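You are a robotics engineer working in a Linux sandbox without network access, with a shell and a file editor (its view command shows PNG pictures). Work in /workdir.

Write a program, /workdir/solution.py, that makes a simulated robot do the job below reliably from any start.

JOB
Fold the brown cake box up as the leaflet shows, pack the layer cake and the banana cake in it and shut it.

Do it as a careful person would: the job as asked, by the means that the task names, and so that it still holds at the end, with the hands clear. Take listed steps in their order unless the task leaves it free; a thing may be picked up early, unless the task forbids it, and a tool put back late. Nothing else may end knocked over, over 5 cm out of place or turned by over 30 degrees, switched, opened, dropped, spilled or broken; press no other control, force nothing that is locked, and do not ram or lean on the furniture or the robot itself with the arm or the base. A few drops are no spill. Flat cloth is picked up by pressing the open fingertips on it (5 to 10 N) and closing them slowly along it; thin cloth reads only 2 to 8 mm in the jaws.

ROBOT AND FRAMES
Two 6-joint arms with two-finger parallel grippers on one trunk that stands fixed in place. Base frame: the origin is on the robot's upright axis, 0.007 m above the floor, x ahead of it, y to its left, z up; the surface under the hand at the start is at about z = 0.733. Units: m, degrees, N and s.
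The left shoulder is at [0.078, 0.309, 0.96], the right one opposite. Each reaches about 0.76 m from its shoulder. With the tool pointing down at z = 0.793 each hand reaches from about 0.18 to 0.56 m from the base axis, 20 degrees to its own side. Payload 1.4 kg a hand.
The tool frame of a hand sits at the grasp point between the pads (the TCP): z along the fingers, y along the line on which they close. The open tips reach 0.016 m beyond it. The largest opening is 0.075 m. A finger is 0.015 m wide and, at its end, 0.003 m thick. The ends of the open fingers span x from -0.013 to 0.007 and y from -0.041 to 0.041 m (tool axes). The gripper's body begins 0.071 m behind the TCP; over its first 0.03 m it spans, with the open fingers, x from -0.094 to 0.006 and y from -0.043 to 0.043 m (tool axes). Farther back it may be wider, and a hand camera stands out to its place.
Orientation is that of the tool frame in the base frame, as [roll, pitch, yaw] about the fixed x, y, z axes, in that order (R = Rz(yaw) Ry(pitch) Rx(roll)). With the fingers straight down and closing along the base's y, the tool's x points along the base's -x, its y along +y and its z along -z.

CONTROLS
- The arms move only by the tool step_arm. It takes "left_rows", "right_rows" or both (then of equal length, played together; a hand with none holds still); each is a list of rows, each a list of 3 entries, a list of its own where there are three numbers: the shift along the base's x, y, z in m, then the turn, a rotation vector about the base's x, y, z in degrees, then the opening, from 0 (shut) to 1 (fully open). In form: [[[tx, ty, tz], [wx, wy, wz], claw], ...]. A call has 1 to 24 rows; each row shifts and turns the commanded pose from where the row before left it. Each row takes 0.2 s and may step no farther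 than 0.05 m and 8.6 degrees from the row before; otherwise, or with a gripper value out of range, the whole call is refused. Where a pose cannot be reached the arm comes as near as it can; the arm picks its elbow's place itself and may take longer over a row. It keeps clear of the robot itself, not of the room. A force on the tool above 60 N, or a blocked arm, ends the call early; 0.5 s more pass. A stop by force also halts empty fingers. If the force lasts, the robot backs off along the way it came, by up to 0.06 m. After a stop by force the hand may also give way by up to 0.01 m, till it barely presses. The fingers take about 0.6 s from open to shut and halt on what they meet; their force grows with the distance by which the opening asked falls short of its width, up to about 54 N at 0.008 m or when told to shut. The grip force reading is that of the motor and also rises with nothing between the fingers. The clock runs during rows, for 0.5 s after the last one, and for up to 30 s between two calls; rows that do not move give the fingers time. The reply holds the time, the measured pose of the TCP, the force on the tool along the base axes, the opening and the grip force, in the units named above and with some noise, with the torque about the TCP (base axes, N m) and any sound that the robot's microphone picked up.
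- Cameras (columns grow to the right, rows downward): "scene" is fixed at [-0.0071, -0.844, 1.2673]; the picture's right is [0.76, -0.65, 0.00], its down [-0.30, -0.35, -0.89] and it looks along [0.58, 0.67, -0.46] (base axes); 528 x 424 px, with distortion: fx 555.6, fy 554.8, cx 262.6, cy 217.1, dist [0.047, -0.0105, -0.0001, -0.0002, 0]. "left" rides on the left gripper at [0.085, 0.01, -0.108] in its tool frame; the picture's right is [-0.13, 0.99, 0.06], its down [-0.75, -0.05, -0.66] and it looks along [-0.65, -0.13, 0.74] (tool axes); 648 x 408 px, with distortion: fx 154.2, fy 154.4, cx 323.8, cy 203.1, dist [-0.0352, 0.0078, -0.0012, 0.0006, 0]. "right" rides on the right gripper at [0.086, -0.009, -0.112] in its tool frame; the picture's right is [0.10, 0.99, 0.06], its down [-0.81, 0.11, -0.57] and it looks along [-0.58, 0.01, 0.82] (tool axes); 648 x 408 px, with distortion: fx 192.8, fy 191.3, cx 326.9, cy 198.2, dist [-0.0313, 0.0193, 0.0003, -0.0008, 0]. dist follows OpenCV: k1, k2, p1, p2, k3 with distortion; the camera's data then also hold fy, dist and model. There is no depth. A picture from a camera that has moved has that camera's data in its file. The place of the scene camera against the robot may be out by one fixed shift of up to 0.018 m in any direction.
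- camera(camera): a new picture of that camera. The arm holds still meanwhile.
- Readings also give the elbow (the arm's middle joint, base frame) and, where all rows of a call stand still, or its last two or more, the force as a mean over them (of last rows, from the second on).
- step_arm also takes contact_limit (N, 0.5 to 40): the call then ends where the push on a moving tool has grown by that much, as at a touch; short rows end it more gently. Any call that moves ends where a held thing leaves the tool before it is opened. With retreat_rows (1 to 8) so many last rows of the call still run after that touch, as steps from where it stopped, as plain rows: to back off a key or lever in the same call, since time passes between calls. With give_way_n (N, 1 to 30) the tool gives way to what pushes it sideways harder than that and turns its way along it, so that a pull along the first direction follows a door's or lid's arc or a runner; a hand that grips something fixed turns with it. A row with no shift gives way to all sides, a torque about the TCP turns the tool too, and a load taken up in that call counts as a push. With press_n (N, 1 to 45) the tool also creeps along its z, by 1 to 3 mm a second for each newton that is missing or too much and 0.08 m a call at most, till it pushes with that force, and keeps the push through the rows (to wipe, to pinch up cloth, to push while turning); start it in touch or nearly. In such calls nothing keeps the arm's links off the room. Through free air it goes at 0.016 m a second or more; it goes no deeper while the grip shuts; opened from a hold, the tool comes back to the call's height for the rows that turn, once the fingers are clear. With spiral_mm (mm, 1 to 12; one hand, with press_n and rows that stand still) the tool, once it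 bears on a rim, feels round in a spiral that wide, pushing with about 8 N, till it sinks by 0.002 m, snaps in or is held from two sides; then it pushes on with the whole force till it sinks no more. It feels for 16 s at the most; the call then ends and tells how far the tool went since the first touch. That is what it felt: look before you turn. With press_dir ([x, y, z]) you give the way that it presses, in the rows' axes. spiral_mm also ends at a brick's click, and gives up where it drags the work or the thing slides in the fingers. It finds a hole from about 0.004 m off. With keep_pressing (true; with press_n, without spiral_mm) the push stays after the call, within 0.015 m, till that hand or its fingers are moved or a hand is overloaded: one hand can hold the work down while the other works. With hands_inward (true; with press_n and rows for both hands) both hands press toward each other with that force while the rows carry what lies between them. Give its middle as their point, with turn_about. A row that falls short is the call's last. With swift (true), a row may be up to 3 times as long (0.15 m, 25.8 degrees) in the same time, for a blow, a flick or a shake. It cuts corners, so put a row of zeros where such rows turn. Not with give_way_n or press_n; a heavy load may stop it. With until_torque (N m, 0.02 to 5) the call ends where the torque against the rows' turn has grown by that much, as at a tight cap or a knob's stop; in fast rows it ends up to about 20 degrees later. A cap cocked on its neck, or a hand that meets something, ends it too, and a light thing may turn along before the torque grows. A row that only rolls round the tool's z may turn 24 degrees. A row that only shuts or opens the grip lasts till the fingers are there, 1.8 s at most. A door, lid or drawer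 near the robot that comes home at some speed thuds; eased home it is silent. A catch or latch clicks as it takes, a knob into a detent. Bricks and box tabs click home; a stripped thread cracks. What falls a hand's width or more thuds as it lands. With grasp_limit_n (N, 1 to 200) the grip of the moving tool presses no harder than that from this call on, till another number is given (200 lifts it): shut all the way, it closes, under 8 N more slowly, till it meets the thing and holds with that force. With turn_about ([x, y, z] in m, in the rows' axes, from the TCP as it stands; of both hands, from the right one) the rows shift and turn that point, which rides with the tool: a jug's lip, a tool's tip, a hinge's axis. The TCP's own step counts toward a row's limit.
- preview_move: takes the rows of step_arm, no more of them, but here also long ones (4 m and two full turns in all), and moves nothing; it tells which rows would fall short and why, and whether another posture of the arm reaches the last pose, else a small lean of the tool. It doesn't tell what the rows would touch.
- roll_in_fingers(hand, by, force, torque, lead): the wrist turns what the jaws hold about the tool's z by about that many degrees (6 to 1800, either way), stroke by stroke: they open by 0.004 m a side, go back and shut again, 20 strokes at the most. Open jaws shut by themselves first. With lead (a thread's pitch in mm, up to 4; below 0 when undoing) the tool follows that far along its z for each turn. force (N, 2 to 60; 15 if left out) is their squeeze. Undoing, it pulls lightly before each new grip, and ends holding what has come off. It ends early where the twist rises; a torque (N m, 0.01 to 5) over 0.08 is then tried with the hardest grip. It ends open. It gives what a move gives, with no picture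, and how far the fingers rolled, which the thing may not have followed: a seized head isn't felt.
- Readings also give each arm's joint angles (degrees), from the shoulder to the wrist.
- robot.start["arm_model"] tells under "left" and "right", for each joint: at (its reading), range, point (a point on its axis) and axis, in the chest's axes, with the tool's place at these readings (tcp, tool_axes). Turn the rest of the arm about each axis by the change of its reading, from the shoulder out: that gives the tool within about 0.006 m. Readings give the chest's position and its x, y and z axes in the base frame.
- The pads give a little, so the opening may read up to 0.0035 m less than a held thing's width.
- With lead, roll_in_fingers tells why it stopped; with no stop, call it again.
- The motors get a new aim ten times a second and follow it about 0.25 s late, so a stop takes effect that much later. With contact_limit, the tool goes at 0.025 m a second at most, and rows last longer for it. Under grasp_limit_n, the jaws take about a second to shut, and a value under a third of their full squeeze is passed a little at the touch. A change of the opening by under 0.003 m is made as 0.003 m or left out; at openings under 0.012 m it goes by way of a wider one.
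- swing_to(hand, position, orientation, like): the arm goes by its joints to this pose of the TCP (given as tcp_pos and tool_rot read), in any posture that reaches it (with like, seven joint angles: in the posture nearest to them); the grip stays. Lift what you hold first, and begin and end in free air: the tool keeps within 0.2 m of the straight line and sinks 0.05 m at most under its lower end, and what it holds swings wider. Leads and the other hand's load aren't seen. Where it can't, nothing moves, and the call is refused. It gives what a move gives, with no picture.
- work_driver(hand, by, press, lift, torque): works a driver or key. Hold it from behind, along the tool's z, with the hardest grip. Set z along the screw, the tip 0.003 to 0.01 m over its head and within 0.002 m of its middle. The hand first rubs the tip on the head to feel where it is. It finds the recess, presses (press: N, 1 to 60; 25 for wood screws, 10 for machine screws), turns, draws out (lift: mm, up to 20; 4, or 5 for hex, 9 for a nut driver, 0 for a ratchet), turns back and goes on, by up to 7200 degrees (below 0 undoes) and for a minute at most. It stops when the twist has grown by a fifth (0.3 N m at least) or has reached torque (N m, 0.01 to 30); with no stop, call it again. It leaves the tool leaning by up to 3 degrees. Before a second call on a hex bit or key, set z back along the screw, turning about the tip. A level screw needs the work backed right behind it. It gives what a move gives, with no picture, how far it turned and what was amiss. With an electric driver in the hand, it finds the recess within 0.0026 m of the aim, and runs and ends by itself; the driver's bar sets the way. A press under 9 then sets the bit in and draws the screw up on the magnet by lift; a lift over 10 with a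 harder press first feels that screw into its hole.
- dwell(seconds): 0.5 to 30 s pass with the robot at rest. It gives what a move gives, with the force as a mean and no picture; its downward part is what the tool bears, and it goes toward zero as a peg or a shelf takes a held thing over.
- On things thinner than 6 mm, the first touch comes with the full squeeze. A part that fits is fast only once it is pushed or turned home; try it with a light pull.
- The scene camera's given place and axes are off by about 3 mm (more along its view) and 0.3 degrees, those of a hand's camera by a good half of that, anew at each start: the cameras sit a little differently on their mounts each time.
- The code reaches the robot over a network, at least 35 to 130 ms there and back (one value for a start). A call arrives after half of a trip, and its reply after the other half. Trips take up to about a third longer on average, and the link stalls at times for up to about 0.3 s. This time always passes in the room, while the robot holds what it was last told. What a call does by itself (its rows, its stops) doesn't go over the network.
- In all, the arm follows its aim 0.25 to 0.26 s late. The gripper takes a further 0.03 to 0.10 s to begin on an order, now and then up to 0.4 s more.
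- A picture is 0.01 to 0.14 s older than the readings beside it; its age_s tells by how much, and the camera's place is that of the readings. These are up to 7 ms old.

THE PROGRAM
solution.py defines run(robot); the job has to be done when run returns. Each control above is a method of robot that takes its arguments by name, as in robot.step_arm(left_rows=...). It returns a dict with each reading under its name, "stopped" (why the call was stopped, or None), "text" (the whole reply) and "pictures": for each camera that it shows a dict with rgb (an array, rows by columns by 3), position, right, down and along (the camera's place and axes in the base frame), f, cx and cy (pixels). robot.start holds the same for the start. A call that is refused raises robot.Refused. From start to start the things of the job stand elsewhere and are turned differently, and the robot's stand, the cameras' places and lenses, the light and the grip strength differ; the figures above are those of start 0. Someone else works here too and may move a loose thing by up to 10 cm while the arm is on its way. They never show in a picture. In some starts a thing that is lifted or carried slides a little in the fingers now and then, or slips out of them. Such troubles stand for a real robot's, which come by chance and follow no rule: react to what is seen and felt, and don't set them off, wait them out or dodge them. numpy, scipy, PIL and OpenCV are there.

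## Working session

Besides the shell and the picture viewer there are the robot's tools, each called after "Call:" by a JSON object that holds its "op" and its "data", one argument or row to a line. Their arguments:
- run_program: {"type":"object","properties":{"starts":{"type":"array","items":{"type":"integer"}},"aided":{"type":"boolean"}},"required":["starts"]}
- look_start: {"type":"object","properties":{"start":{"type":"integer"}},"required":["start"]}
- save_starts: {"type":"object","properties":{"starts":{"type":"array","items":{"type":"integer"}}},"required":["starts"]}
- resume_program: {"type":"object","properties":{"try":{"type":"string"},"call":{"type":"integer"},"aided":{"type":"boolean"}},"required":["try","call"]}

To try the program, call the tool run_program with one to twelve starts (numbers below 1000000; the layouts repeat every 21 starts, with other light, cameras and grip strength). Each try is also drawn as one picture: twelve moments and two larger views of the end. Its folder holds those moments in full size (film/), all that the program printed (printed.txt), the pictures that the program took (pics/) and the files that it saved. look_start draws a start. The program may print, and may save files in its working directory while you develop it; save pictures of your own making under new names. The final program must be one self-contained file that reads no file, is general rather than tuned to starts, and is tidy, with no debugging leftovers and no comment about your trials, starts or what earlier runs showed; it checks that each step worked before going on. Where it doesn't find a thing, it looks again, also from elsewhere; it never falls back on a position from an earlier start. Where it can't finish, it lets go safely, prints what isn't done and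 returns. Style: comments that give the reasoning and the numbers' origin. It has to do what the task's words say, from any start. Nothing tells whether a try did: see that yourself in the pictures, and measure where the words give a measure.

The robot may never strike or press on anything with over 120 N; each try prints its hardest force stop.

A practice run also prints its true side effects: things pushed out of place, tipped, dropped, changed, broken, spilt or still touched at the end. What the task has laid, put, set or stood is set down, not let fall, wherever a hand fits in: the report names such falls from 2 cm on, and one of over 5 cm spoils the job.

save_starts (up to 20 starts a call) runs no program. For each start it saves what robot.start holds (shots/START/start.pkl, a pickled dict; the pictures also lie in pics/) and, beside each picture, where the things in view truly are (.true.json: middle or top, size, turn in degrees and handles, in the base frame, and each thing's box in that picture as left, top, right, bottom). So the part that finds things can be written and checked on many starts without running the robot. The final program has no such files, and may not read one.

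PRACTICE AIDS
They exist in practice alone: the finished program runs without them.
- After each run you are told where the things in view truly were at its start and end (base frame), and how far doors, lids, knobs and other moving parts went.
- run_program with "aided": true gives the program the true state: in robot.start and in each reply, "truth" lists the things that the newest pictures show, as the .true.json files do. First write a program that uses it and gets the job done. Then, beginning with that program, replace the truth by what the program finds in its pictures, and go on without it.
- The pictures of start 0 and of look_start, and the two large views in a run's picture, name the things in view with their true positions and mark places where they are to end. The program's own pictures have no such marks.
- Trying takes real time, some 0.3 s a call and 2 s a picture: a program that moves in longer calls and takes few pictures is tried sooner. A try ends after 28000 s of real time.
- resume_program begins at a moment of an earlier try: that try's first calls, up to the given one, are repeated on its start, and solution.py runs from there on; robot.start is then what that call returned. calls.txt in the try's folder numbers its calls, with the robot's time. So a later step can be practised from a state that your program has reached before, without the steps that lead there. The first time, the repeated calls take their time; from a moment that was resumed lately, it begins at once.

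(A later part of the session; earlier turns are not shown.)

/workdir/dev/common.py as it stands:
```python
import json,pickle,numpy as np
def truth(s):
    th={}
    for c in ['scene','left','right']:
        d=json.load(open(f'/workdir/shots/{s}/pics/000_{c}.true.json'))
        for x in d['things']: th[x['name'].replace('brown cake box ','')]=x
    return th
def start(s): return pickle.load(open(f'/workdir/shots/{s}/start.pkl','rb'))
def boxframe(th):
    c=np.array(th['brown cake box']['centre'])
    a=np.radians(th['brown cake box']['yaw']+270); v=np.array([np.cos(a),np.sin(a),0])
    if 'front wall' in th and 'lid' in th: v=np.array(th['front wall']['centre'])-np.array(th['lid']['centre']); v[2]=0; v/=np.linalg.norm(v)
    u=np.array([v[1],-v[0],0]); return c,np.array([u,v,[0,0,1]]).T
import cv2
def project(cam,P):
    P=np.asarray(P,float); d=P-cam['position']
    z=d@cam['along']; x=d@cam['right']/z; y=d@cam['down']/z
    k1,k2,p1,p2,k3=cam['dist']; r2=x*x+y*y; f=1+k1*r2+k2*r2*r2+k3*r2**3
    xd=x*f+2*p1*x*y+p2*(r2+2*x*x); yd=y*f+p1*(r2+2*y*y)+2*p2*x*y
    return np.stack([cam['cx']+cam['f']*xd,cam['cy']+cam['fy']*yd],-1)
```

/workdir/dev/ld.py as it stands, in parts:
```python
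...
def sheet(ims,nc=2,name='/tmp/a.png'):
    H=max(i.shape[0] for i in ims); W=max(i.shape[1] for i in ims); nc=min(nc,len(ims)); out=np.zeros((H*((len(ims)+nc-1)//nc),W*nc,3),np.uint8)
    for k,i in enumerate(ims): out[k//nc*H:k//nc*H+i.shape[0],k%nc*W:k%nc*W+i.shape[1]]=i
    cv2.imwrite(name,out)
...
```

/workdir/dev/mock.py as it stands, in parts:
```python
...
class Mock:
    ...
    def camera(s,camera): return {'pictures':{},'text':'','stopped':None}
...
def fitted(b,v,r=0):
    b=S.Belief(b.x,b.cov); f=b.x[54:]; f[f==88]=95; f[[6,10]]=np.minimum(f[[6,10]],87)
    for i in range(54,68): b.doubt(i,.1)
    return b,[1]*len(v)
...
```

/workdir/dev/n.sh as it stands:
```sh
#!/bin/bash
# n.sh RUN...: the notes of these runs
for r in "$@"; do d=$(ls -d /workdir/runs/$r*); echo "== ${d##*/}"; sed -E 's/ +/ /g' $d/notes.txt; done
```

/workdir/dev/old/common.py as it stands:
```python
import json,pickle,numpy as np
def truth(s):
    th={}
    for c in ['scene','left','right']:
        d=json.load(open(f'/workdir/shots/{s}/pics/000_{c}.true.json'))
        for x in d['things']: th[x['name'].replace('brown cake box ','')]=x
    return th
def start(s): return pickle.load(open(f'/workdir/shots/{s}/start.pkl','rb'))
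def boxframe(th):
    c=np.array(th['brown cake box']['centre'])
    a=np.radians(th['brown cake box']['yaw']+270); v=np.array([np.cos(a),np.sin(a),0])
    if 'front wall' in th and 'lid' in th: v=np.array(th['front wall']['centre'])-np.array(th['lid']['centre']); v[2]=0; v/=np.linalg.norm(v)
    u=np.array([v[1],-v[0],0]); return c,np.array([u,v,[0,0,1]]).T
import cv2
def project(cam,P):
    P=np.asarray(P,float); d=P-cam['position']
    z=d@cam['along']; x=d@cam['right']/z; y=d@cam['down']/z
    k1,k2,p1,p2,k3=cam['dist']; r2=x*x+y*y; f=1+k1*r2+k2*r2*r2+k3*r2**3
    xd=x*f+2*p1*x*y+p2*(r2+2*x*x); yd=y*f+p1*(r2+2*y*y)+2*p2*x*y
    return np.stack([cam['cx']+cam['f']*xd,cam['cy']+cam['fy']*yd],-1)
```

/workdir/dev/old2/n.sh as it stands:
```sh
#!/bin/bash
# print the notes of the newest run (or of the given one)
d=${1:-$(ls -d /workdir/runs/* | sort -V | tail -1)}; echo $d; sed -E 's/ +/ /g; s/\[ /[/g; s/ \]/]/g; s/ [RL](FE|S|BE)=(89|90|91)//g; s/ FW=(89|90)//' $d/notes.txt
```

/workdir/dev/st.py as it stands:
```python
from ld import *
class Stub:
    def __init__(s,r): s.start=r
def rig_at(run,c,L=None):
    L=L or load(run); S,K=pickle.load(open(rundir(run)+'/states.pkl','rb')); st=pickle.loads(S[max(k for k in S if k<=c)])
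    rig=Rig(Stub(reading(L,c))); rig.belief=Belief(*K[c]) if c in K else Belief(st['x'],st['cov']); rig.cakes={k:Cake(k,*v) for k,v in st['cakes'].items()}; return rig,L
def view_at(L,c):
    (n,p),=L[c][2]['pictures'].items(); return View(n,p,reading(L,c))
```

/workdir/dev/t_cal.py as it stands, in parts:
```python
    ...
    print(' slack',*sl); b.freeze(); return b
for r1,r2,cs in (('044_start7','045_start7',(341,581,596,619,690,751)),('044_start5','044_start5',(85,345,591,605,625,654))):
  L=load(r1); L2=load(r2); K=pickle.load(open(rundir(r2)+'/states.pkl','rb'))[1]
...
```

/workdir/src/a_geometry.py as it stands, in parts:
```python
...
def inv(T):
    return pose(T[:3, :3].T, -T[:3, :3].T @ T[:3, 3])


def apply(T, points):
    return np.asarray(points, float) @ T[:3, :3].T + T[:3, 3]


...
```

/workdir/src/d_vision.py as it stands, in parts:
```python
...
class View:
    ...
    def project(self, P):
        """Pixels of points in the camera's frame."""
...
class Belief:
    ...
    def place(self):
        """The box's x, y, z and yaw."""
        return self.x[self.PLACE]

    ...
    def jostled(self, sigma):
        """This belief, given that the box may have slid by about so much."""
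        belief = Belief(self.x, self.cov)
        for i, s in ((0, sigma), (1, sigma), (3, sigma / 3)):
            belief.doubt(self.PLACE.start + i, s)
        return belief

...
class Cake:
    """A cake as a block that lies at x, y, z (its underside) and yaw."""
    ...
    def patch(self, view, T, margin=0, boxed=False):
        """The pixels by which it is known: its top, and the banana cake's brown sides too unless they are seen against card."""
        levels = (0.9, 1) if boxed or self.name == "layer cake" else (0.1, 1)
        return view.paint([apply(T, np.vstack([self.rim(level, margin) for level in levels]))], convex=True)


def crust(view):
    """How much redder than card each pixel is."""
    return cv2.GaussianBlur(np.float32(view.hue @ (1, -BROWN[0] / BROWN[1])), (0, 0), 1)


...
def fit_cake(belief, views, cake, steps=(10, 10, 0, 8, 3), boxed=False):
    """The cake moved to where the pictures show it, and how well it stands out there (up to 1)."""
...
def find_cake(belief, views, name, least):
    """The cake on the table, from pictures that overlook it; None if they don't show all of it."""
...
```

Call:
{"op": "run_program", "data": {
  "starts": [0,1,2,3,6],
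  "aided": true
}}

```text
start 0: the program ran to its end; ended at 1245 s after 831 calls; force stops 1, the hardest at 60 N; side effects: none; picture: runs/051_start0/film.png
truly, at the start (base frame, m): brown cake box middle [0.466, -0.208, 0.734], turned -168.0 degrees; layer cake middle [0.714, 0.145, 0.75], turned 99.0 degrees; brown cake box inside top [0.466, -0.21, 0.736], turned -168.0 degrees; banana cake middle [0.474, 0.204, 0.75], turned 91.0 degrees; brown cake box right side middle [0.35, -0.232, 0.734], turned to 0.0 degrees (shut 90.0, open 0.0); brown cake box right front ear middle [0.329, -0.127, 0.734], turned to -0.0 degrees (shut 90.0, open 0.0); brown cake box right back ear middle [0.372, -0.338, 0.734], turned to 0.0 degrees (shut 90.0, open 0.0); brown cake box front wall middle [0.444, -0.102, 0.734], turned to -0.0 degrees (shut 90.0, open 0.0); brown cake box wall top middle [0.438, -0.073, 0.734], turned to -0.0 degrees (shut 90.0, open 0.0); brown cake box back wall middle [0.488, -0.315, 0.734], turned to -0.0 degrees (shut 90.0, open 0.0); brown cake box inner wall middle [0.432, -0.044, 0.734], turned to -0.0 degrees (shut 90.0, open 0.0); brown cake box right lid wing middle [0.404, -0.44, 0.734], turned to 0.0 degrees (shut 90.0, open 0.0); brown cake box left side middle [0.582, -0.185, 0.734], turned to 0.0 degrees (shut 90.0, open 0.0); brown cake box lid middle [0.509, -0.415, 0.734], turned to 0.0 degrees (shut 90.0, open 0.0); brown cake box left front ear middle [0.56, -0.079, 0.734], turned to -0.0 degrees (shut 90.0, open 0.0); brown cake box left back ear middle [0.603, -0.29, 0.734], turned to 0.0 degrees (shut 90.0, open 0.0)
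truly, at the end (base frame, m): brown cake box middle [0.464, -0.001, 0.734], turned -180.0 degrees; layer cake middle [0.463, -0.035, 0.753], turned -180.0 degrees; brown cake box inside top [0.464, -0.002, 0.736], turned -180.0 degrees; banana cake middle [0.465, 0.026, 0.753], turned -179.0 degrees; brown cake box lid flap middle [0.464, -0.216, 0.903], turned to 66.4 degrees (shut 90.0, open 0.0); brown cake box right lid wing middle [0.379, -0.161, 0.842], turned to 97.1 degrees (shut 90.0, open 0.0); brown cake box lid middle [0.464, -0.174, 0.826], turned to 6.6 degrees (shut 90.0, open 0.0); brown cake box wall top middle [0.463, 0.078, 0.788], turned to 80.1 degrees (shut 90.0, open 0.0); brown cake box front wall middle [0.463, 0.081, 0.761], turned to 89.5 degrees (shut 90.0, open 0.0); brown cake box inner wall middle [0.463, 0.074, 0.762], turned to 99.0 degrees (shut 90.0, open 0.0); brown cake box left lid wing middle [0.547, -0.161, 0.842], turned to 99.5 degrees (shut 90.0, open 0.0); brown cake box right back ear middle [0.401, -0.079, 0.761], turned to 90.0 degrees (shut 90.0, open 0.0); brown cake box back wall middle [0.464, -0.102, 0.752], turned to 41.1 degrees (shut 90.0, open 0.0); brown cake box right side middle [0.372, -0.001, 0.761], turned to 88.9 degrees (shut 90.0, open 0.0); brown cake box left back ear middle [0.526, -0.08, 0.761], turned to 86.9 degrees (shut 90.0, open 0.0); brown cake box left side middle [0.555, 0.0, 0.761], turned to 89.1 degrees (shut 90.0, open 0.0)
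truly, parts that move: brown cake box right side turns from 90 (shut) to 0 (open) degrees: 0 at the start, 0 to 145.5 on the way, 88.9 at the end; brown cake box right front ear turns from 90 (shut) to 0 (open) degrees: -0 at the start, -25.8 to 148.5 on the way, 89.6 at the end; brown cake box right back ear turns from 90 (shut) to 0 (open) degrees: 0 at the start, -25.7 to 153.2 on the way, 90 at the end; brown cake box front wall turns from 90 (shut) to 0 (open) degrees: -0 at the start, -1.4 to 90.5 on the way, 89.5 at the end; brown cake box wall top turns from 90 (shut) to 0 (open) degrees: -0 at the start, -0.1 to 97.7 on the way, 80.1 at the end; brown cake box back wall turns from 90 (shut) to 0 (open) degrees: -0 at the start, -1.2 to 41.1 on the way, 41.1 at the end; brown cake box inner wall turns from 90 (shut) to 0 (open) degrees: -0 at the start, -0 to 110.5 on the way, 99 at the end; brown cake box right lid wing turns from 90 (shut) to 0 (open) degrees: 0 at the start, 0 to 163 on the way, 97.1 at the end
Stopped, because the banana cake cannot be found. Not done: pack the banana cake, shut the box

start 1: the program ran to its end; ended at 1288 s after 829 calls; force stops 0; side effects: none; picture: runs/051_start1/film.png
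truly, at the start (base frame, m): brown cake box middle [0.454, -0.124, 0.749], turned -154.0 degrees; layer cake middle [0.576, 0.234, 0.764], turned 128.0 degrees; brown cake box inside top [0.455, -0.125, 0.751], turned -154.0 degrees; banana cake middle [0.528, 0.094, 0.764], turned 178.0 degrees; brown cake box right front ear middle [0.301, -0.08, 0.749], turned to -0.0 degrees (shut 90.0, open 0.0); brown cake box right side middle [0.348, -0.176, 0.749], turned to 0.0 degrees (shut 90.0, open 0.0); brown cake box front wall middle [0.407, -0.027, 0.749], turned to -0.0 degrees (shut 90.0, open 0.0); brown cake box wall top middle [0.393, 0.0, 0.749], turned to -0.0 degrees (shut 90.0, open 0.0); brown cake box inner wall middle [0.38, 0.026, 0.749], turned to -0.0 degrees (shut 90.0, open 0.0); brown cake box right back ear middle [0.396, -0.272, 0.749], turned to 0.0 degrees (shut 90.0, open 0.0); brown cake box back wall middle [0.502, -0.221, 0.749], turned to -0.0 degrees (shut 90.0, open 0.0); brown cake box left front ear middle [0.513, 0.025, 0.749], turned to -0.0 degrees (shut 90.0, open 0.0); brown cake box left side middle [0.56, -0.072, 0.749], turned to 0.0 degrees (shut 90.0, open 0.0); brown cake box right lid wing middle [0.453, -0.364, 0.749], turned to 0.0 degrees (shut 90.0, open 0.0); brown cake box left back ear middle [0.608, -0.168, 0.749], turned to 0.0 degrees (shut 90.0, open 0.0); brown cake box lid middle [0.548, -0.313, 0.749], turned to 0.0 degrees (shut 90.0, open 0.0)
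truly, at the end (base frame, m): brown cake box middle [0.46, -0.034, 0.749], turned 180.0 degrees; layer cake middle [0.458, -0.073, 0.767], turned 179.0 degrees; brown cake box inside top [0.46, -0.035, 0.751], turned 180.0 degrees; banana cake middle [0.462, -0.011, 0.767], turned -180.0 degrees; brown cake box lid flap middle [0.46, -0.25, 0.916], turned to 67.7 degrees (shut 90.0, open 0.0); brown cake box right lid wing middle [0.375, -0.195, 0.856], turned to 97.7 degrees (shut 90.0, open 0.0); brown cake box lid middle [0.46, -0.208, 0.84], turned to 5.8 degrees (shut 90.0, open 0.0); brown cake box left lid wing middle [0.543, -0.195, 0.856], turned to 99.3 degrees (shut 90.0, open 0.0); brown cake box wall top middle [0.46, 0.045, 0.803], turned to 80.4 degrees (shut 90.0, open 0.0); brown cake box right back ear middle [0.398, -0.112, 0.775], turned to 90.0 degrees (shut 90.0, open 0.0); brown cake box front wall middle [0.46, 0.048, 0.776], turned to 89.5 degrees (shut 90.0, open 0.0); brown cake box back wall middle [0.46, -0.135, 0.767], turned to 41.1 degrees (shut 90.0, open 0.0); brown cake box inner wall middle [0.46, 0.041, 0.777], turned to 98.7 degrees (shut 90.0, open 0.0); brown cake box left back ear middle [0.523, -0.113, 0.776], turned to 88.5 degrees (shut 90.0, open 0.0); brown cake box right side middle [0.369, -0.034, 0.776], turned to 90.2 degrees (shut 90.0, open 0.0)
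truly, parts that move: brown cake box right front ear turns from 90 (shut) to 0 (open) degrees: -0 at the start, -41.5 to 149.1 on the way, 89.6 at the end; brown cake box right side turns from 90 (shut) to 0 (open) degrees: 0 at the start, 0 to 149.9 on the way, 90.2 at the end; brown cake box front wall turns from 90 (shut) to 0 (open) degrees: -0 at the start, -2.1 to 90.6 on the way, 89.5 at the end; brown cake box wall top turns from 90 (shut) to 0 (open) degrees: -0 at the start, -0.1 to 97.8 on the way, 80.4 at the end; brown cake box inner wall turns from 90 (shut) to 0 (open) degrees: -0 at the start, -0 to 108.6 on the way, 98.7 at the end; brown cake box right back ear turns from 90 (shut) to 0 (open) degrees: 0 at the start, -41.5 to 153.2 on the way, 90 at the end; brown cake box back wall turns from 90 (shut) to 0 (open) degrees: -0 at the start, -1 to 41.1 on the way, 41.1 at the end; brown cake box left front ear turns from 90 (shut) to 0 (open) degrees: -0 at the start, -26.5 to 145.5 on the way, 89.6 at the end
Stopped, because the banana cake cannot be found. Not done: pack the banana cake, shut the box

start 2: the program ran to its end; ended at 934 s after 578 calls; force stops 0; side effects: none; picture: runs/051_start2/film.png
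truly, at the start (base frame, m): brown cake box middle [0.519, -0.135, 0.742], turned 161.0 degrees; layer cake middle [0.713, 0.225, 0.757], turned -137.0 degrees; brown cake box inside top [0.518, -0.137, 0.744], turned 161.0 degrees; banana cake middle [0.48, 0.166, 0.757], turned -134.0 degrees; brown cake box lid flap middle [0.417, -0.428, 0.742], turned to 0.0 degrees (shut 90.0, open 0.0); brown cake box right lid wing middle [0.347, -0.302, 0.742], turned to 0.0 degrees (shut 90.0, open 0.0); brown cake box lid middle [0.449, -0.335, 0.742], turned to 0.0 degrees (shut 90.0, open 0.0); brown cake box right back ear middle [0.372, -0.198, 0.742], turned to 0.0 degrees (shut 90.0, open 0.0); brown cake box left lid wing middle [0.55, -0.373, 0.742], turned to 0.0 degrees (shut 90.0, open 0.0); brown cake box back wall middle [0.483, -0.237, 0.742], turned to -0.0 degrees (shut 90.0, open 0.0)
truly, at the end (base frame, m): brown cake box middle [0.41, -0.018, 0.742], turned -179.0 degrees; layer cake middle [0.609, 0.122, 0.757], turned 133.0 degrees; brown cake box inside top [0.41, -0.02, 0.744], turned -179.0 degrees; banana cake middle [0.599, 0.244, 0.757], turned 174.0 degrees; brown cake box lid flap middle [0.417, -0.328, 0.743], turned to 0.0 degrees (shut 90.0, open 0.0); brown cake box right lid wing middle [0.308, -0.235, 0.743], turned to 0.0 degrees (shut 90.0, open 0.0); brown cake box lid middle [0.415, -0.229, 0.742], turned to -0.0 degrees (shut 90.0, open 0.0); brown cake box wall top middle [0.408, 0.06, 0.797], turned to 69.9 degrees (shut 90.0, open 0.0); brown cake box front wall middle [0.408, 0.064, 0.769], turned to 89.7 degrees (shut 90.0, open 0.0); brown cake box inner wall middle [0.408, 0.056, 0.772], turned to 107.8 degrees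 (shut 90.0, open 0.0); brown cake box left lid wing middle [0.522, -0.23, 0.743], turned to 0.2 degrees (shut 90.0, open 0.0); brown cake box left front ear middle [0.471, 0.062, 0.77], turned to 89.6 degrees (shut 90.0, open 0.0); brown cake box back wall middle [0.412, -0.126, 0.742], turned to 0.0 degrees (shut 90.0, open 0.0); brown cake box right back ear middle [0.35, -0.097, 0.769], turned to 90.8 degrees (shut 90.0, open 0.0); brown cake box right side middle [0.319, -0.02, 0.769], turned to 90.8 degrees (shut 90.0, open 0.0); brown cake box left back ear middle [0.475, -0.096, 0.77], turned to 86.5 degrees (shut 90.0, open 0.0)
truly, parts that move: brown cake box lid flap turns from 90 (shut) to 0 (open) degrees: 0 at the start, 0 to 0 on the way, 0 at the end; brown cake box right lid wing turns from 90 (shut) to 0 (open) degrees: 0 at the start, 0 to 0 on the way, 0 at the end; brown cake box lid turns from 90 (shut) to 0 (open) degrees: 0 at the start, -0.1 to 2.6 on the way, -0 at the end; brown cake box right back ear turns from 90 (shut) to 0 (open) degrees: 0 at the start, -55.8 to 154.3 on the way, 90.8 at the end; brown cake box left lid wing turns from 90 (shut) to 0 (open) degrees: 0 at the start, 0 to 0.2 on the way, 0.2 at the end; brown cake box back wall turns from 90 (shut) to 0 (open) degrees: -0 at the start, -0.9 to 1.6 on the way, 0 at the end; brown cake box left back ear turns from 90 (shut) to 0 (open) degrees: 0 at the start, -22 to 147.2 on the way, 86.5 at the end; brown cake box right side turns from 90 (shut) to 0 (open) degrees: -0 at the start, -0 to 153.9 on the way, 90.8 at the end
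Stopped, because the front wall does not lock. Not done: roll and lock the front wall, fold the wings and the flap, raise the back wall and the lid, pack the layer cake, pack the banana cake, shut the box

start 3: the program ran to its end; ended at 293 s after 218 calls; force stops 0; side effects: none; picture: runs/051_start3/film.png
truly, at the start (base frame, m): brown cake box middle [0.466, -0.052, 0.744], turned -165.0 degrees; layer cake middle [0.653, 0.106, 0.759], turned -157.0 degrees; brown cake box inside top [0.467, -0.054, 0.746], turned -165.0 degrees; banana cake middle [0.521, 0.329, 0.759], turned -137.0 degrees; brown cake box right lid wing middle [0.419, -0.288, 0.744], turned to 0.0 degrees (shut 90.0, open 0.0); brown cake box right back ear middle [0.381, -0.187, 0.744], turned to 0.0 degrees (shut 90.0, open 0.0); brown cake box lid flap middle [0.548, -0.351, 0.744], turned to 0.0 degrees (shut 90.0, open 0.0); brown cake box lid middle [0.522, -0.256, 0.744], turned to 0.0 degrees (shut 90.0, open 0.0); brown cake box back wall middle [0.495, -0.157, 0.744], turned to -0.0 degrees (shut 90.0, open 0.0); brown cake box right side middle [0.352, -0.083, 0.744], turned to 0.0 degrees (shut 90.0, open 0.0); brown cake box left lid wing middle [0.626, -0.231, 0.744], turned to 0.0 degrees (shut 90.0, open 0.0)
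truly, at the end (base frame, m): brown cake box middle [0.466, -0.052, 0.744], turned -165.0 degrees; layer cake middle [0.594, 0.17, 0.759], turned 146.0 degrees; brown cake box inside top [0.467, -0.054, 0.746], turned -165.0 degrees; banana cake middle [0.598, 0.287, 0.759], turned 179.0 degrees; brown cake box right lid wing middle [0.419, -0.288, 0.744], turned to 0.0 degrees (shut 90.0, open 0.0); brown cake box lid flap middle [0.548, -0.351, 0.744], turned to 0.0 degrees (shut 90.0, open 0.0); brown cake box right back ear middle [0.381, -0.187, 0.744], turned to 0.0 degrees (shut 90.0, open 0.0); brown cake box inner wall middle [0.422, 0.109, 0.744], turned to -0.0 degrees (shut 90.0, open 0.0); brown cake box lid middle [0.522, -0.256, 0.744], turned to 0.0 degrees (shut 90.0, open 0.0); brown cake box wall top middle [0.43, 0.081, 0.744], turned to -0.0 degrees (shut 90.0, open 0.0); brown cake box front wall middle [0.438, 0.052, 0.744], turned to -0.0 degrees (shut 90.0, open 0.0); brown cake box right front ear middle [0.324, 0.02, 0.744], turned to -0.0 degrees (shut 90.0, open 0.0); brown cake box back wall middle [0.495, -0.157, 0.744], turned to -0.0 degrees (shut 90.0, open 0.0); brown cake box right side middle [0.352, -0.083, 0.744], turned to 0.0 degrees (shut 90.0, open 0.0); brown cake box left front ear middle [0.552, 0.083, 0.744], turned to -0.0 degrees (shut 90.0, open 0.0); brown cake box left lid wing middle [0.626, -0.231, 0.744], turned to 0.0 degrees (shut 90.0, open 0.0)
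truly, parts that move: brown cake box right lid wing turns from 90 (shut) to 0 (open) degrees: 0 at the start, 0 to 0 on the way, 0 at the end; brown cake box right back ear turns from 90 (shut) to 0 (open) degrees: 0 at the start, 0 to 0 on the way, 0 at the end; brown cake box lid flap turns from 90 (shut) to 0 (open) degrees: 0 at the start, 0 to 0 on the way, 0 at the end; brown cake box lid turns from 90 (shut) to 0 (open) degrees: 0 at the start, 0 to 0 on the way, 0 at the end; brown cake box back wall turns from 90 (shut) to 0 (open) degrees: -0 at the start, -0 to -0 on the way, -0 at the end; brown cake box right side turns from 90 (shut) to 0 (open) degrees: 0 at the start, 0 to 0 on the way, 0 at the end; brown cake box left lid wing turns from 90 (shut) to 0 (open) degrees: 0 at the start, 0 to 0 on the way, 0 at the end; brown cake box wall top turns from 90 (shut) to 0 (open) degrees: -0 at the start, -0 to -0 on the way, -0 at the end
Stopped, because the cakes do not stay out of the way. Not done: make room for folding, fold up the sides, fold in the ears, roll and lock the front wall, fold the wings and the flap, raise the back wall and the lid, pack the layer cake, pack the banana cake, shut the box

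start 6: the program ran to its end; ended at 94 s after 57 calls; force stops 0; side effects: none; picture: runs/051_start6/film.png
truly, at the start (base frame, m): brown cake box middle [0.479, -0.088, 0.739], turned -129.0 degrees; layer cake middle [0.589, 0.227, 0.754], turned 149.0 degrees; brown cake box inside top [0.48, -0.089, 0.741], turned -129.0 degrees; banana cake middle [0.517, 0.452, 0.754], turned -24.0 degrees; brown cake box right back ear middle [0.487, -0.247, 0.739], turned to 0.0 degrees (shut 90.0, open 0.0); brown cake box right lid wing middle [0.577, -0.307, 0.739], turned to 0.0 degrees (shut 90.0, open 0.0); brown cake box right side middle [0.404, -0.179, 0.739], turned to 0.0 degrees (shut 90.0, open 0.0); brown cake box right front ear middle [0.321, -0.111, 0.739], turned to -0.0 degrees (shut 90.0, open 0.0); brown cake box back wall middle [0.562, -0.157, 0.739], turned to -0.0 degrees (shut 90.0, open 0.0); brown cake box lid middle [0.642, -0.222, 0.739], turned to 0.0 degrees (shut 90.0, open 0.0)
truly, at the end (base frame, m): brown cake box middle [0.479, -0.088, 0.739], turned -129.0 degrees; layer cake middle [0.589, 0.227, 0.754], turned 149.0 degrees; brown cake box inside top [0.48, -0.089, 0.741], turned -129.0 degrees; banana cake middle [0.517, 0.452, 0.754], turned -24.0 degrees; brown cake box right back ear middle [0.487, -0.247, 0.739], turned to 0.0 degrees (shut 90.0, open 0.0); brown cake box right side middle [0.404, -0.179, 0.739], turned to 0.0 degrees (shut 90.0, open 0.0); brown cake box right lid wing middle [0.577, -0.307, 0.739], turned to 0.0 degrees (shut 90.0, open 0.0); brown cake box right front ear middle [0.321, -0.111, 0.739], turned to -0.0 degrees (shut 90.0, open 0.0); brown cake box left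 front ear middle [0.47, 0.071, 0.739], turned to -0.0 degrees (shut 90.0, open 0.0); brown cake box inner wall middle [0.349, 0.018, 0.739], turned to -0.0 degrees (shut 90.0, open 0.0); brown cake box wall top middle [0.372, 0.0, 0.739], turned to -0.0 degrees (shut 90.0, open 0.0); brown cake box back wall middle [0.562, -0.157, 0.739], turned to -0.0 degrees (shut 90.0, open 0.0); brown cake box front wall middle [0.395, -0.019, 0.739], turned to -0.0 degrees (shut 90.0, open 0.0); brown cake box lid middle [0.642, -0.222, 0.739], turned to 0.0 degrees (shut 90.0, open 0.0); brown cake box left side middle [0.554, 0.003, 0.739], turned to 0.0 degrees (shut 90.0, open 0.0)
truly, parts that move: brown cake box right back ear turns from 90 (shut) to 0 (open) degrees: 0 at the start, 0 to 0 on the way, 0 at the end; brown cake box right lid wing turns from 90 (shut) to 0 (open) degrees: 0 at the start, 0 to 0 on the way, 0 at the end; brown cake box right side turns from 90 (shut) to 0 (open) degrees: 0 at the start, 0 to 0 on the way, 0 at the end; brown cake box right front ear turns from 90 (shut) to 0 (open) degrees: -0 at the start, -0 to -0 on the way, -0 at the end; brown cake box back wall turns from 90 (shut) to 0 (open) degrees: -0 at the start, -0 to -0 on the way, -0 at the end; brown cake box lid turns from 90 (shut) to 0 (open) degrees: 0 at the start, 0 to 0 on the way, 0 at the end; brown cake box front wall turns from 90 (shut) to 0 (open) degrees: -0 at the start, -0 to -0 on the way, -0 at the end; brown cake box wall top turns from 90 (shut) to 0 (open) degrees: -0 at the start, -0 to -0 on the way, -0 at the end
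Stopped, because the banana cake cannot be found. Not done: make room for folding, fold up the sides, fold in the ears, roll and lock the front wall, fold the wings and the flap, raise the back wall and the lid, pack the layer cake, pack the banana cake, shut the box
```

```bash
cd /workdir/dev; ./py s.py 051 | cut -c1-1000; for s in 0 1; do ./n.sh 051_start$s | tail -2 | cut -c1-420; done;  ./n.sh 051_start3 | sed -n 3p | cut -c1-900
```

```text
== 051_start0 cal82 -3,-1,5,-1 carr:lay622,146,750,1 carr:ban605,255,750,0 s16 s21 U62 s- s15 s25 U66 <247 71,95 1,-1,1> U86 <259 71,96 1,-1,0 ffe~-1> P82 P87 {405 stopped in row 3 (right hand): the force on the tool passed its limit at 60 N } s- s88 s88 roll:TO=76 IN=103 click <513 96,92 2,5,0> s14 s25 U66 P100 s15 s26 U65 P97 s16 U66 {689 right hand out of reach, : row 14 (row 14: the arm would meet the other arm; short by 0.012 m and 4.0 deg lift:LI=3 FL=66 carr:BA=41 lay463,-35,753,1 carr:ban465,26,753,0 <812 no ban> <814 no ban> <817 no ban> <819 no ban> <821 no ban> | ['#7'] ns90 fs89 ffe90 fbe87 nfe91 nbe90 TO80 IN99 FR90 fw100 nw97 FL66 LI7 BA41
== 051_start1 cal94 -2,2,1,0 <39 no lay> carr:lay605,230,764,0 <69 no lay> carr:ban606,125,764,0 <109 no lay> <109 no ban> s16 s26 U66 s17 s28 U66 U87 P84 P89 <316 no lay> <316 no ban> s86 s86 roll:ffe=90 TO=78 IN=102 click s16 s28 U66 P100 s17 s25 U66 P98 s17 s29 U66 s- <655 64,79 1,-3,0 FL~6> s- <669 59,88,77 1,19,0 FL~45> U68 lift:LI=-1 FL=68 <726 no lay> carr:lay458,-73,767,0 <765 ban q24 -25,-94,90> <769 no ban> carr:ban462,-11,767,0 <810 no ban> <812 no ban> <815 no ban> <817 no ban> <819 no ban> | ['#7'] ns89 fs88 ffe90 fbe88 nfe91 nbe90 TO80 IN99 FR91 fw100 nw98 FL68 LI6 BA41
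== 051_start2 cal74 2,2,2,0 <39 no lay> <39 no ban> carr:lay609,122,757,0 <69 no lay> <69 no ban> carr:ban599,244,757,0 <102 no lay> <102 no ban> s- s- s15 s25 U61 <195 66,92 0,-1,0> s6 s18 s27 U64 U86 P85 P92 <320 64,91 -1,-1,0> <357 no lay> <357 no ban> s- s- s87 s87 s87 roll:nfe=90 ffe=90 TO=70 IN=109 {535 right hand out of reach, : row 12 (row 12: the arm would meet the other arm; short by 0.016 m and 3.0 deg {544 right hand out of reach, : row 12 (row 12: the arm would meet the other arm; short by 0.022 m and 4.0 deg {553 right hand out of reach, : row 12 (row 12: the arm would meet the other arm; short by 0.022 m and 4.0 deg {562 right hand out of reach, : row 12 (row 12: the arm would meet the other arm; short by 0.019 m and 3.0 deg | ['#3'] ns89 LI0 fs87 ffe90 fbe87 nfe90 nbe91 TO70 IN109 FR91
== 051_start3 cal78 5,3,2,0 carr:lay594,170,759,0 carr:ban598,287,759,0 | ['#0']
== 051_start6 cal94 -1,-3,1,0 <39 no ban> <41 no ban> <44 no ban> <46 no ban> <48 no ban> | ['#0']
[821] <771 94,100 0,1,1> <771 ban q-31 -111,-256,21> <778 ban q93 1,-3,-1> grip 45.8/45.3 7.7N carry_cake: ban465,26,753,0 <808 95,99 -1,1,1> <808 ban q-137 -7,8,-11> <812 no ban> <814 no ban> <817 no ban> <819 no ban> <821 no ban> FAILED the banana cake cannot be found 
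[831] END cpu 38
[819] <765 90,97 0,1,0> <765 ban q24 -25,-94,90> <769 no ban> <775 ban q94 0,1,0> grip 46.8/46.0 10.9N carry_cake: ban462,-11,767,0 <806 92,97 1,1,0> <806 ban q-37 -3,2,0> <810 no ban> <812 no ban> <815 no ban> <817 no ban> <819 no ban> FAILED the banana cake cannot be found 
[829] END cpu 41
[207] <42 lay q-100 -10,64,0> UPSET( carry_cake@42) <52 lay q-6 97,43,-11> UPSET( carry_cake@52) <65 lay q90 14,3,0> gripR 47.0/43.2 4.7N LEFT UPSET( carry_cake@80) <90 lay q91 16,8,0> LEFT gripR 45.4/44.3 5.5N LEFT UPSET( carry_cake@104) <115 lay q87 15,1,2> gripR 48.8/43.2 3.4N LEFT LEFT UPSET( carry_cake@126) <136 lay q91 6,-1,1> grip 43.0/42.2 3.6N carry_cake: lay594,170,759,0 <173 ban q88 -4,3,1> grip 43.1/42.9 1.9N carry_cake: ban598,287,759,0 FAILED the cakes do not stay out of the way 
```

```bash
cd /workdir/dev; cat trb.py | cut -c1-260; ./py trb.py 051_start3 left 36 106 | awk '{k=$NF; if (k!=p || (NR>30 && NR<47)) print; p=k}' | cut -c1-150
```

```text
"""trb.py RUN hand a b: the fingertips in the base frame (less the calibration's offset), with the true cakes"""
from ld import *
run,h,a,b=sys.argv[1:5]; L=load(run); S,K=pickle.load(open(rundir(run)+'/states.pkl','rb')); a,b=int(a),int(b)
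c=min(k for k in S if k>=a) if max(S)>=a else max(S); st=pickle.loads(S[c]); B=Belief(st['x'],st['cov']); th={}; old={}
f=lambda v:','.join('%d'%x for x in np.round(v))
for i,x in enumerate(L[:b]):
    if not x: continue
    n,k,r=x; th.update({x['name']:x for x in r.get('truth',[])})
    if i<a or h+'_grip_width' not in r: continue
    q=read_joints(h,r); T=shift(*-st['off'][:2],-B.place[2]+1.5)@B.correction(h,q)@read_pose(h,r); w=r[h+'_grip_width']*1e3; rows=k.get(h+'_rows')
    now={c:c[:3]+f(np.r_[1000*np.array(th[c]['centre']),th[c]['yaw'],th[c]['tilt']]) for c in CAKES if c in th}
    print(i,'%d g%.0f'%(len(rows),rows[-1][2]*75) if rows else n[:2],'w%.0f %.0fN'%(w,r[h+'_grip_force']),f(apply(T,fingertip(1,w))),f(apply(T,fingertip(-1,w))),'z',f(10*T[:3,2]),'F',f(r[h+'_wrist_force']),'q',f(q),*[v for c,v in now.items() if v!=old.get(c)],
36 9 g75 w75 0N 521,96,213 448,96,196 z 2,-1,-10 F -8,4,-4 q -30,40,56,72,-2,57 lay653,106,759,-157,0 ban521,329,759,-137,0  
38 24 g75 w75 0N 504,329,197 576,326,217 z 3,0,-10 F 6,0,3 q 8,39,57,72,0,-84  
40 12 g75 w75 0N 612,131,81 641,62,81 z 7,3,-6 F -9,6,0 q -28,60,58,28,-36,-42 lay710,90,759,-159,0  
41 2 g75 w75 0N 612,129,47 641,60,47 z 7,3,-6 F -10,6,1 q -28,63,60,22,-36,-42 lay737,83,759,-158,0  
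43 1 g75 w75 0N 611,130,46 641,61,46 z 7,3,-6 F -2,2,0 q -28,63,60,23,-36,-43  
44 3 g75 w75 0N 588,119,83 617,50,84 z 7,3,-6 F 5,-3,0 q -30,55,65,26,-37,-45  
45 18 g75 w75 0N 521,95,214 449,96,196 z 2,-1,-10 F 6,-3,1 q -30,39,56,72,-2,57  
47 24 g75 w75 0N 503,328,201 576,326,220 z 3,0,-10 F 10,1,4 q 8,39,56,72,0,-84  
49 11 g75 w75 0N 698,104,79 726,40,105 z 8,1,-6 F 5,-2,-2 q -23,79,22,33,-24,-49  
50 1 g75 w75 0N 700,102,79 728,37,105 z 8,1,-6 F -3,1,2 q -23,82,16,36,-23,-49  
51 2 g75 w75 0N 699,105,37 727,40,62 z 8,1,-6 F 12,-6,-3 q -23,81,28,26,-24,-49  
53 1 g75 w75 0N 698,106,31 726,41,56 z 8,1,-6 F -12,4,1 q -23,81,29,24,-24,-49  
54 3 g75 w75 0N 675,102,73 702,37,98 z 8,1,-6 F 10,-5,-2 q -24,66,48,19,-24,-49  
55 1 g75 w75 0N 672,103,77 700,38,102 z 8,1,-6 F -11,5,-1 q -24,66,48,21,-24,-49  
56 18 g75 w75 0N 523,94,217 450,94,200 z 2,-1,-10 F -4,3,-2 q -30,41,53,74,-2,57  
58 24 g75 w75 0N 503,329,201 576,327,220 z 3,0,-10 F -10,-2,-4 q 8,39,56,72,0,-84  
60 12 g75 w75 0N 705,103,78 718,34,104 z 8,-1,-6 F -14,5,0 q -20,72,37,22,-11,-39  
62 1 g75 w75 0N 704,105,79 717,36,104 z 8,-1,-6 F -10,5,-1 q -20,72,37,22,-12,-38  
63 1 g75 w75 0N 706,105,85 718,36,111 z 8,-1,-6 F 6,-2,0 q -20,71,37,21,-12,-38  
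64 2 g75 w75 0N 708,105,57 719,36,83 z 8,-1,-6 F 7,-3,0 q -20,72,42,15,-11,-38  
66 1 g63 w63 0N 709,102,61 719,43,83 z 8,-1,-6 F -14,4,1 q -20,72,41,16,-11,-38  
67 1 g63 w63 0N 710,104,53 720,45,74 z 8,-1,-6 F 5,-3,-1 q -20,74,38,18,-11,-38  
68 1 g63 w63 0N 707,103,45 717,45,66 z 8,-1,-6 F 2,-1,0 q -20,74,41,16,-11,-38  
69 1 g63 w63 0N 708,103,52 718,45,73 z 8,-1,-6 F -8,2,0 q -20,74,39,17,-11,-38  
70 3 g63 w63 0N 709,103,22 719,44,44 z 8,-1,-6 F -2,1,2 q -20,76,41,12,-11,-38  
71 1 g50 w50 0N 709,96,23 717,50,40 z 8,-1,-6 F -3,0,0 q -20,77,41,12,-11,-38 lay738,81,759,-157,0  
72 1 g0 w47 5N 709,94,23 717,51,39 z 8,-1,-6 F -1,0,1 q -20,77,41,12,-11,-38 lay738,80,759,-157,0  
73 1 g0 w47 5N 705,95,24 713,52,40 z 8,-1,-6 F -3,1,-1 q -20,76,41,14,-11,-38 lay734,81,759,-157,0  
74 1 g0 w47 4N 706,96,25 713,52,41 z 8,-1,-6 F 5,-2,-1 q -20,76,41,14,-11,-38  
75 9 g0 w21 0N 682,125,44 680,104,50 z 7,-3,-7 F -12,2,1 q -14,66,55,14,6,-21 lay727,85,759,-161,0 stopped in row 3 (left hand): the held thing left t
76 7 g0 w1 0N 569,187,37 568,187,37 z 4,-7,-6 F -6,-1,0 q 0,53,84,14,44,18  
77 1 g0 w1 0N 568,189,38 568,188,39 z 4,-7,-6 F -2,-1,-1 q 0,53,84,14,44,18  
78 1 g0 w1 0N 571,188,38 570,188,38 z 4,-7,-6 F -7,-1,3 q 0,53,84,14,44,18  
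79 1 g0 w1 0N 569,189,31 568,188,32 z 4,-7,-6 F -3,0,1 q 0,54,84,14,44,19  
80 1 g0 w1 0N 570,189,32 569,189,32 z 4,-7,-6 F -1,0,2 q 0,54,83,14,44,19  
81 1 g15 w15 0N 576,194,30 566,184,35 z 4,-7,-6 F -3,-1,0 q 0,54,83,14,44,19  
82 3 g15 w15 0N 564,219,66 554,209,71 z 4,-7,-6 F 7,0,-3 q 3,48,84,22,45,23  
83 1 g15 w15 0N 562,218,92 552,208,97 z 4,-7,-6 F 4,0,-2 q 3,45,83,26,45,23  
84 11 g75 w75 0N 524,97,214 451,97,197 z 2,-1,-10 F -1,1,-2 q -30,40,55,73,-1,57  
86 24 g75 w75 0N 503,328,199 575,326,218 z 3,0,-10 F 2,0,0 q 8,39,57,72,0,-84  
88 11 g75 w75 0N 692,108,82 714,41,107 z 8,0,-6 F -14,7,1 q -22,69,41,22,-19,-45  
89 2 g75 w75 0N 693,107,48 715,40,75 z 8,0,-6 F 11,-5,-2 q -22,71,45,15,-19,-45  
91 1 g64 w64 0N 692,108,47 713,51,69 z 8,0,-6 F -4,1,-1 q -22,71,45,16,-20,-46  
92 1 g64 w64 0N 695,106,54 715,49,76 z 8,0,-6 F 12,-5,-2 q -22,71,45,16,-20,-45  
93 1 g64 w64 0N 695,110,52 715,54,74 z 8,1,-6 F -12,5,0 q -22,71,44,16,-20,-46  
94 1 g64 w64 0N 695,107,55 715,51,77 z 8,0,-6 F 9,-4,-2 q -22,71,44,17,-20,-46  
95 3 g64 w64 0N 694,110,13 714,53,35 z 8,1,-6 F -1,1,1 q -22,75,45,12,-20,-46  
98 1 g0 w45 6N 697,102,23 711,62,39 z 8,1,-6 F -1,0,-2 q -22,74,45,13,-20,-46 stopped in row 1 (left hand): the held thing left the tool; the commande
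99 1 g0 w45 6N 692,100,23 706,60,38 z 8,1,-6 F -14,6,2 q -22,74,46,14,-20,-46 lay723,85,760,-161,1  
100 1 g0 w45 4N 692,102,24 707,62,38 z 8,1,-6 F 3,0,-1 q -22,74,46,14,-20,-45 lay723,86,759,-160,0  
101 9 g0 w19 0N 669,136,41 669,118,47 z 7,-2,-7 F 8,-3,-2 q -14,61,66,6,3,-26 lay713,94,759,-168,0 stopped in row 4 (left hand): the held thing left t
102 6 g0 w0 21N 570,189,37 570,189,37 z 5,-6,-6 F 3,0,-1 q -2,48,95,-1,35,4  
103 1 g0 w0 22N 567,188,33 567,188,33 z 5,-6,-6 F -2,0,2 q -1,48,96,-2,35,4  
104 1 g0 w0 21N 569,188,33 569,188,33 z 5,-6,-6 F -2,0,1 q -1,48,96,-2,36,5  
105 1 g14 w14 0N 573,193,29 566,182,34 z 5,-6,-6 F -2,0,1 q -2,49,95,-2,36,5  
```

```bash
cd /workdir/dev; ./n.sh 051_start2 | tail -2 | head -1 | cut -c1-700; ./py tr.py 051_start2 left 497 527 front top inner "near front ear" "near side"; ./py tr.py 051_start0 right 401 409 front
```

```text
[566] <403 100,90 2,-1,0> hold: (TO=3) stroke: <422 99,90 1,2,0> () stroke: <436 96,88 1,3,0> (ffe=92 TO=19 IN=14) stroke: ffe=87 TO=5 IN=-1 <450 93,89 3,0,0> (ffe=92 TO=25 IN=13) stroke: ffe=87 TO=8 IN=-1 <463 99,91 3,0,0> (ffe=93 TO=28 IN=13) stroke: ffe=87 TO=11 IN=-1 <477 100,92 2,1,0> swing_up: nfe=95 ffe=96 FR=91 TO=66 IN=10 LEFT LEFT roll_in: nfe=90 ffe=90 TO=70 IN=109 <534 83,91 2,-1,0 FR~84 TO~80 IN~98> {535 right hand out of reach, : row 12 (row 12: the arm would meet the other arm; short by 0.016 m and 3.0 degrees)} UPSET(the right hand fell short play@535) <543 87,91 3,0,0 FR~84 TO~81> {544 right hand out of reach, : row 12 (row 12: the arm would meet the other arm; short by 0.02
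497 3 g50 w50 3N 1,80,36 0,41,68 F -5,-5,-4 | 90 64 9 92 91  
498 4 g46 w47 0N -5,83,33 -5,41,56 F 1,-9,-6 | 91 77 10 95 91  
499 5 g42 w42 1N -5,82,34 -5,42,45 F 1,-6,-7 | 91 92 14 94 91  
500 5 g39 w39 3N -14,89,33 -14,49,33 F 7,-11,-8 | 91 98 23 94 91  
501 2 g36 w34 3N -1,78,31 -1,44,31 F -2,1,0 | 90 98 35 93 91 d-2,6,1,0 STOP
502 st w35 5N -3,81,29 -3,46,30 F -2,-1,1 | 90 98 34 92 91 d1,2,1,0 
503 1 g36 w35 5N 0,80,29 1,45,29 F -3,-5,-12 | 90 98 37 92 91 d1,2,0,0 
504 1 g31 w30 4N -2,80,15 -2,50,15 F -2,0,1 | 90 98 55 92 91 d-1,8,2,0 STOP
505 st w30 3N -3,80,14 -3,50,14 F 0,0,0 | 90 97 55 91 91 d1,4,1,0 
506 1 g31 w30 6N -2,81,14 -2,51,14 F -1,-7,-13 | 90 98 54 91 91 d1,4,0,0 
507 1 g31 w30 6N -2,83,13 -2,52,13 F -2,-9,-12 | 90 98 55 91 91 d1,4,0,0 
508 1 g33 w32 6N -4,84,10 -3,52,10 F -1,-9,-12 | 90 98 54 91 91 d1,3,0,0 
509 1 g33 w32 6N -12,88,3 -12,56,2 F 5,-12,-13 | 90 98 56 91 91 d1,3,0,0 
510 1 g33 w32 5N -8,87,3 -8,55,2 F 2,-12,-12 | 90 98 56 90 91 d1,3,0,0 
511 6 g0 w9 30N -9,83,2 -9,75,2 F 3,-3,-4 | 90 69 111 90 91 d2,-1,0,0 
512 8 g0 w9 57N -8,84,2 -8,75,2 F 2,-5,-5 | 90 71 109 90 91 d3,0,0,1 
513 dw w9 57N -8,83,1 -8,74,1 F 2,-3,-3 | 90 71 109 90 91 d3,0,0,1 
514 14 g0 w9 24N 3,74,6 3,66,6 F -6,0,-32 | 90 71 109 90 91 d3,0,0,1 
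515 dw w9 24N -1,76,3 -1,67,3 F -3,0,-31 | 90 71 109 90 91 d3,0,0,1 
516 14 g0 w9 24N 6,76,3 6,67,3 F -8,2,0 | 90 72 109 90 91 d3,0,0,1 
517 1 g75 w74 0N -6,107,1 -7,33,3 F 1,-1,0 | 90 70 109 90 91 d3,0,0,1 
518 3 g75 w74 0N -7,112,69 -8,38,69 F 4,-4,1 | 90 70 109 90 91 d3,0,0,1 
519 1 g0 w0 27N -10,74,72 -10,74,72 F 0,-1,1 | 90 70 109 90 91 d3,0,0,1 
520 1 g0 w0 28N -7,74,77 -7,74,77 F 0,0,1 | 90 70 109 90 91 d3,0,0,1 
521 1 g0 w0 28N -5,72,65 -5,72,65 F -1,1,0 | 90 70 109 90 91 d3,0,0,1 
522 1 g0 w0 28N -7,74,61 -7,74,61 F -1,0,-1 | 90 70 109 90 91 d3,0,0,1 
523 1 g0 w0 28N -14,79,60 -14,79,60 F 5,-2,0 | 90 70 109 90 91 d3,0,0,1 
524 1 g0 w0 28N 2,71,61 2,71,61 F -6,3,1 | 90 70 109 90 91 d3,0,0,1 
525 9 g0 w0 27N -7,74,60 -7,74,60 F 2,-2,-21 | 90 70 108 90 91 d3,0,0,1 
526 dw w0 28N -4,72,60 -4,72,60 F 1,1,-19 | 90 70 108 90 91 d3,0,0,1 
401 6 g0 w0 42N -6,-199,6 -6,-199,6 F 5,-1,-2 | 0  
402 3 g0 w0 42N -1,-198,84 -1,-198,84 F -1,0,2 | 0  
403 6 g0 w0 41N 0,-20,85 0,-20,85 F -1,1,-1 | 0  
404 3 g0 w0 42N -3,-22,18 -3,-22,18 F 0,0,-2 | 0  
405 10 g0 w0 0N -2,-21,10 -2,-21,10 F 0,0,-1 | 0  STOP
406 st w0 0N -2,-21,10 -2,-21,10 F 0,0,-1 | 0  
407 st w0 0N -2,-21,10 -2,-21,10 F -1,0,0 | 0  
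408 1 g14 w14 0N -3,-12,17 11,-13,19 F 2,1,0 | 0  
```

```bash
cd /workdir/dev; cat > /tmp/t.py <<'EOF'
from st import *
import ld
ims=[]
for run,c in (('051_start0',807),('051_start1',805),('047_start4',768),('045_start7',666)):
    rig,L=rig_at(run,c+1); v=view_at(L,c); rig.belief=rig.belief.jostled(10).fitted([v])[0]; b=rig.belief
    cake=Cake('banana cake',*apply(b.box,(0,24,1.5)),b.place[3],100); r=fit_cake(b,[v],cake,(10,10,0,8,0),True); T=inv(b.camera(v))
    p=cake.patch(v,T,0,True)>0; ring=(cake.patch(v,T,50)-cake.patch(v,T,15))*v.clear>0
    print(r[1],100*np.percentile(crust(v)[p],(5,20,50,80,90)),100*np.percentile(crust(v)[ring],(5,20,50,80,95)))
    x,y=np.int32(v.project(apply(T,cake.frame[:3,3]))); s=np.s_[max(0,y-60):y+60,x-70:x+70]
    ims+=[cv2.resize(i,None,fx=2,fy=2) for i in (np.uint8(v.rgb[s][...,::-1]),np.uint8(np.clip(128+800*crust(v)[s],0,255))[...,None].repeat(3,2))]
sheet(ims,4)
rig,L=rig_at('051_start6',48); V=[view_at(L,c) for c in range(36,49) if L[c][0]=='camera']
f=ld.fit_cake
def g(*a):
    r=f(*a); print(a[2].numbers,r[0].numbers,round(r[1],2)); return r
ld.fit_cake=g; find_cake(rig.belief,V[:3],'banana cake',.5)
EOF
./py /tmp/t.py
```

```text
-2.0060394 [-0.5  3.1 10.3 18.6 20.8] [-55.8 -19.5   1.7   2.9   3.8]
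-0.38184497 [-7.4 -1.7  6.7 14.6 16.4] [-79.5  -4.    0.7   2.1   3.3]
0.5735355 [-10.7  -6.9  -0.    6.2   9.3] [-71.3 -25.8   0.3   1.6   2.7]
0.88689137 [-10.8  -6.6  -0.7   6.3   8.6] [-43.8 -23.8   0.6   1.9   3. ]
[515.  435.  738.6 -24.  100. ] [515.6 447.5 738.6 -25.   95.5] 0.95
[ 605.   535.   738.6 -164.   100. ] [ 607.5  550.   738.6 -174.   100.8] 0.12
[ 755.    75.   738.6 -132.   100. ] [816.2  57.5 738.6 -60.   94. ] 0.29
[570.  410.  738.6 -40.  100. ] [515.  447.5 738.6 -24.   97. ] 0.93
```

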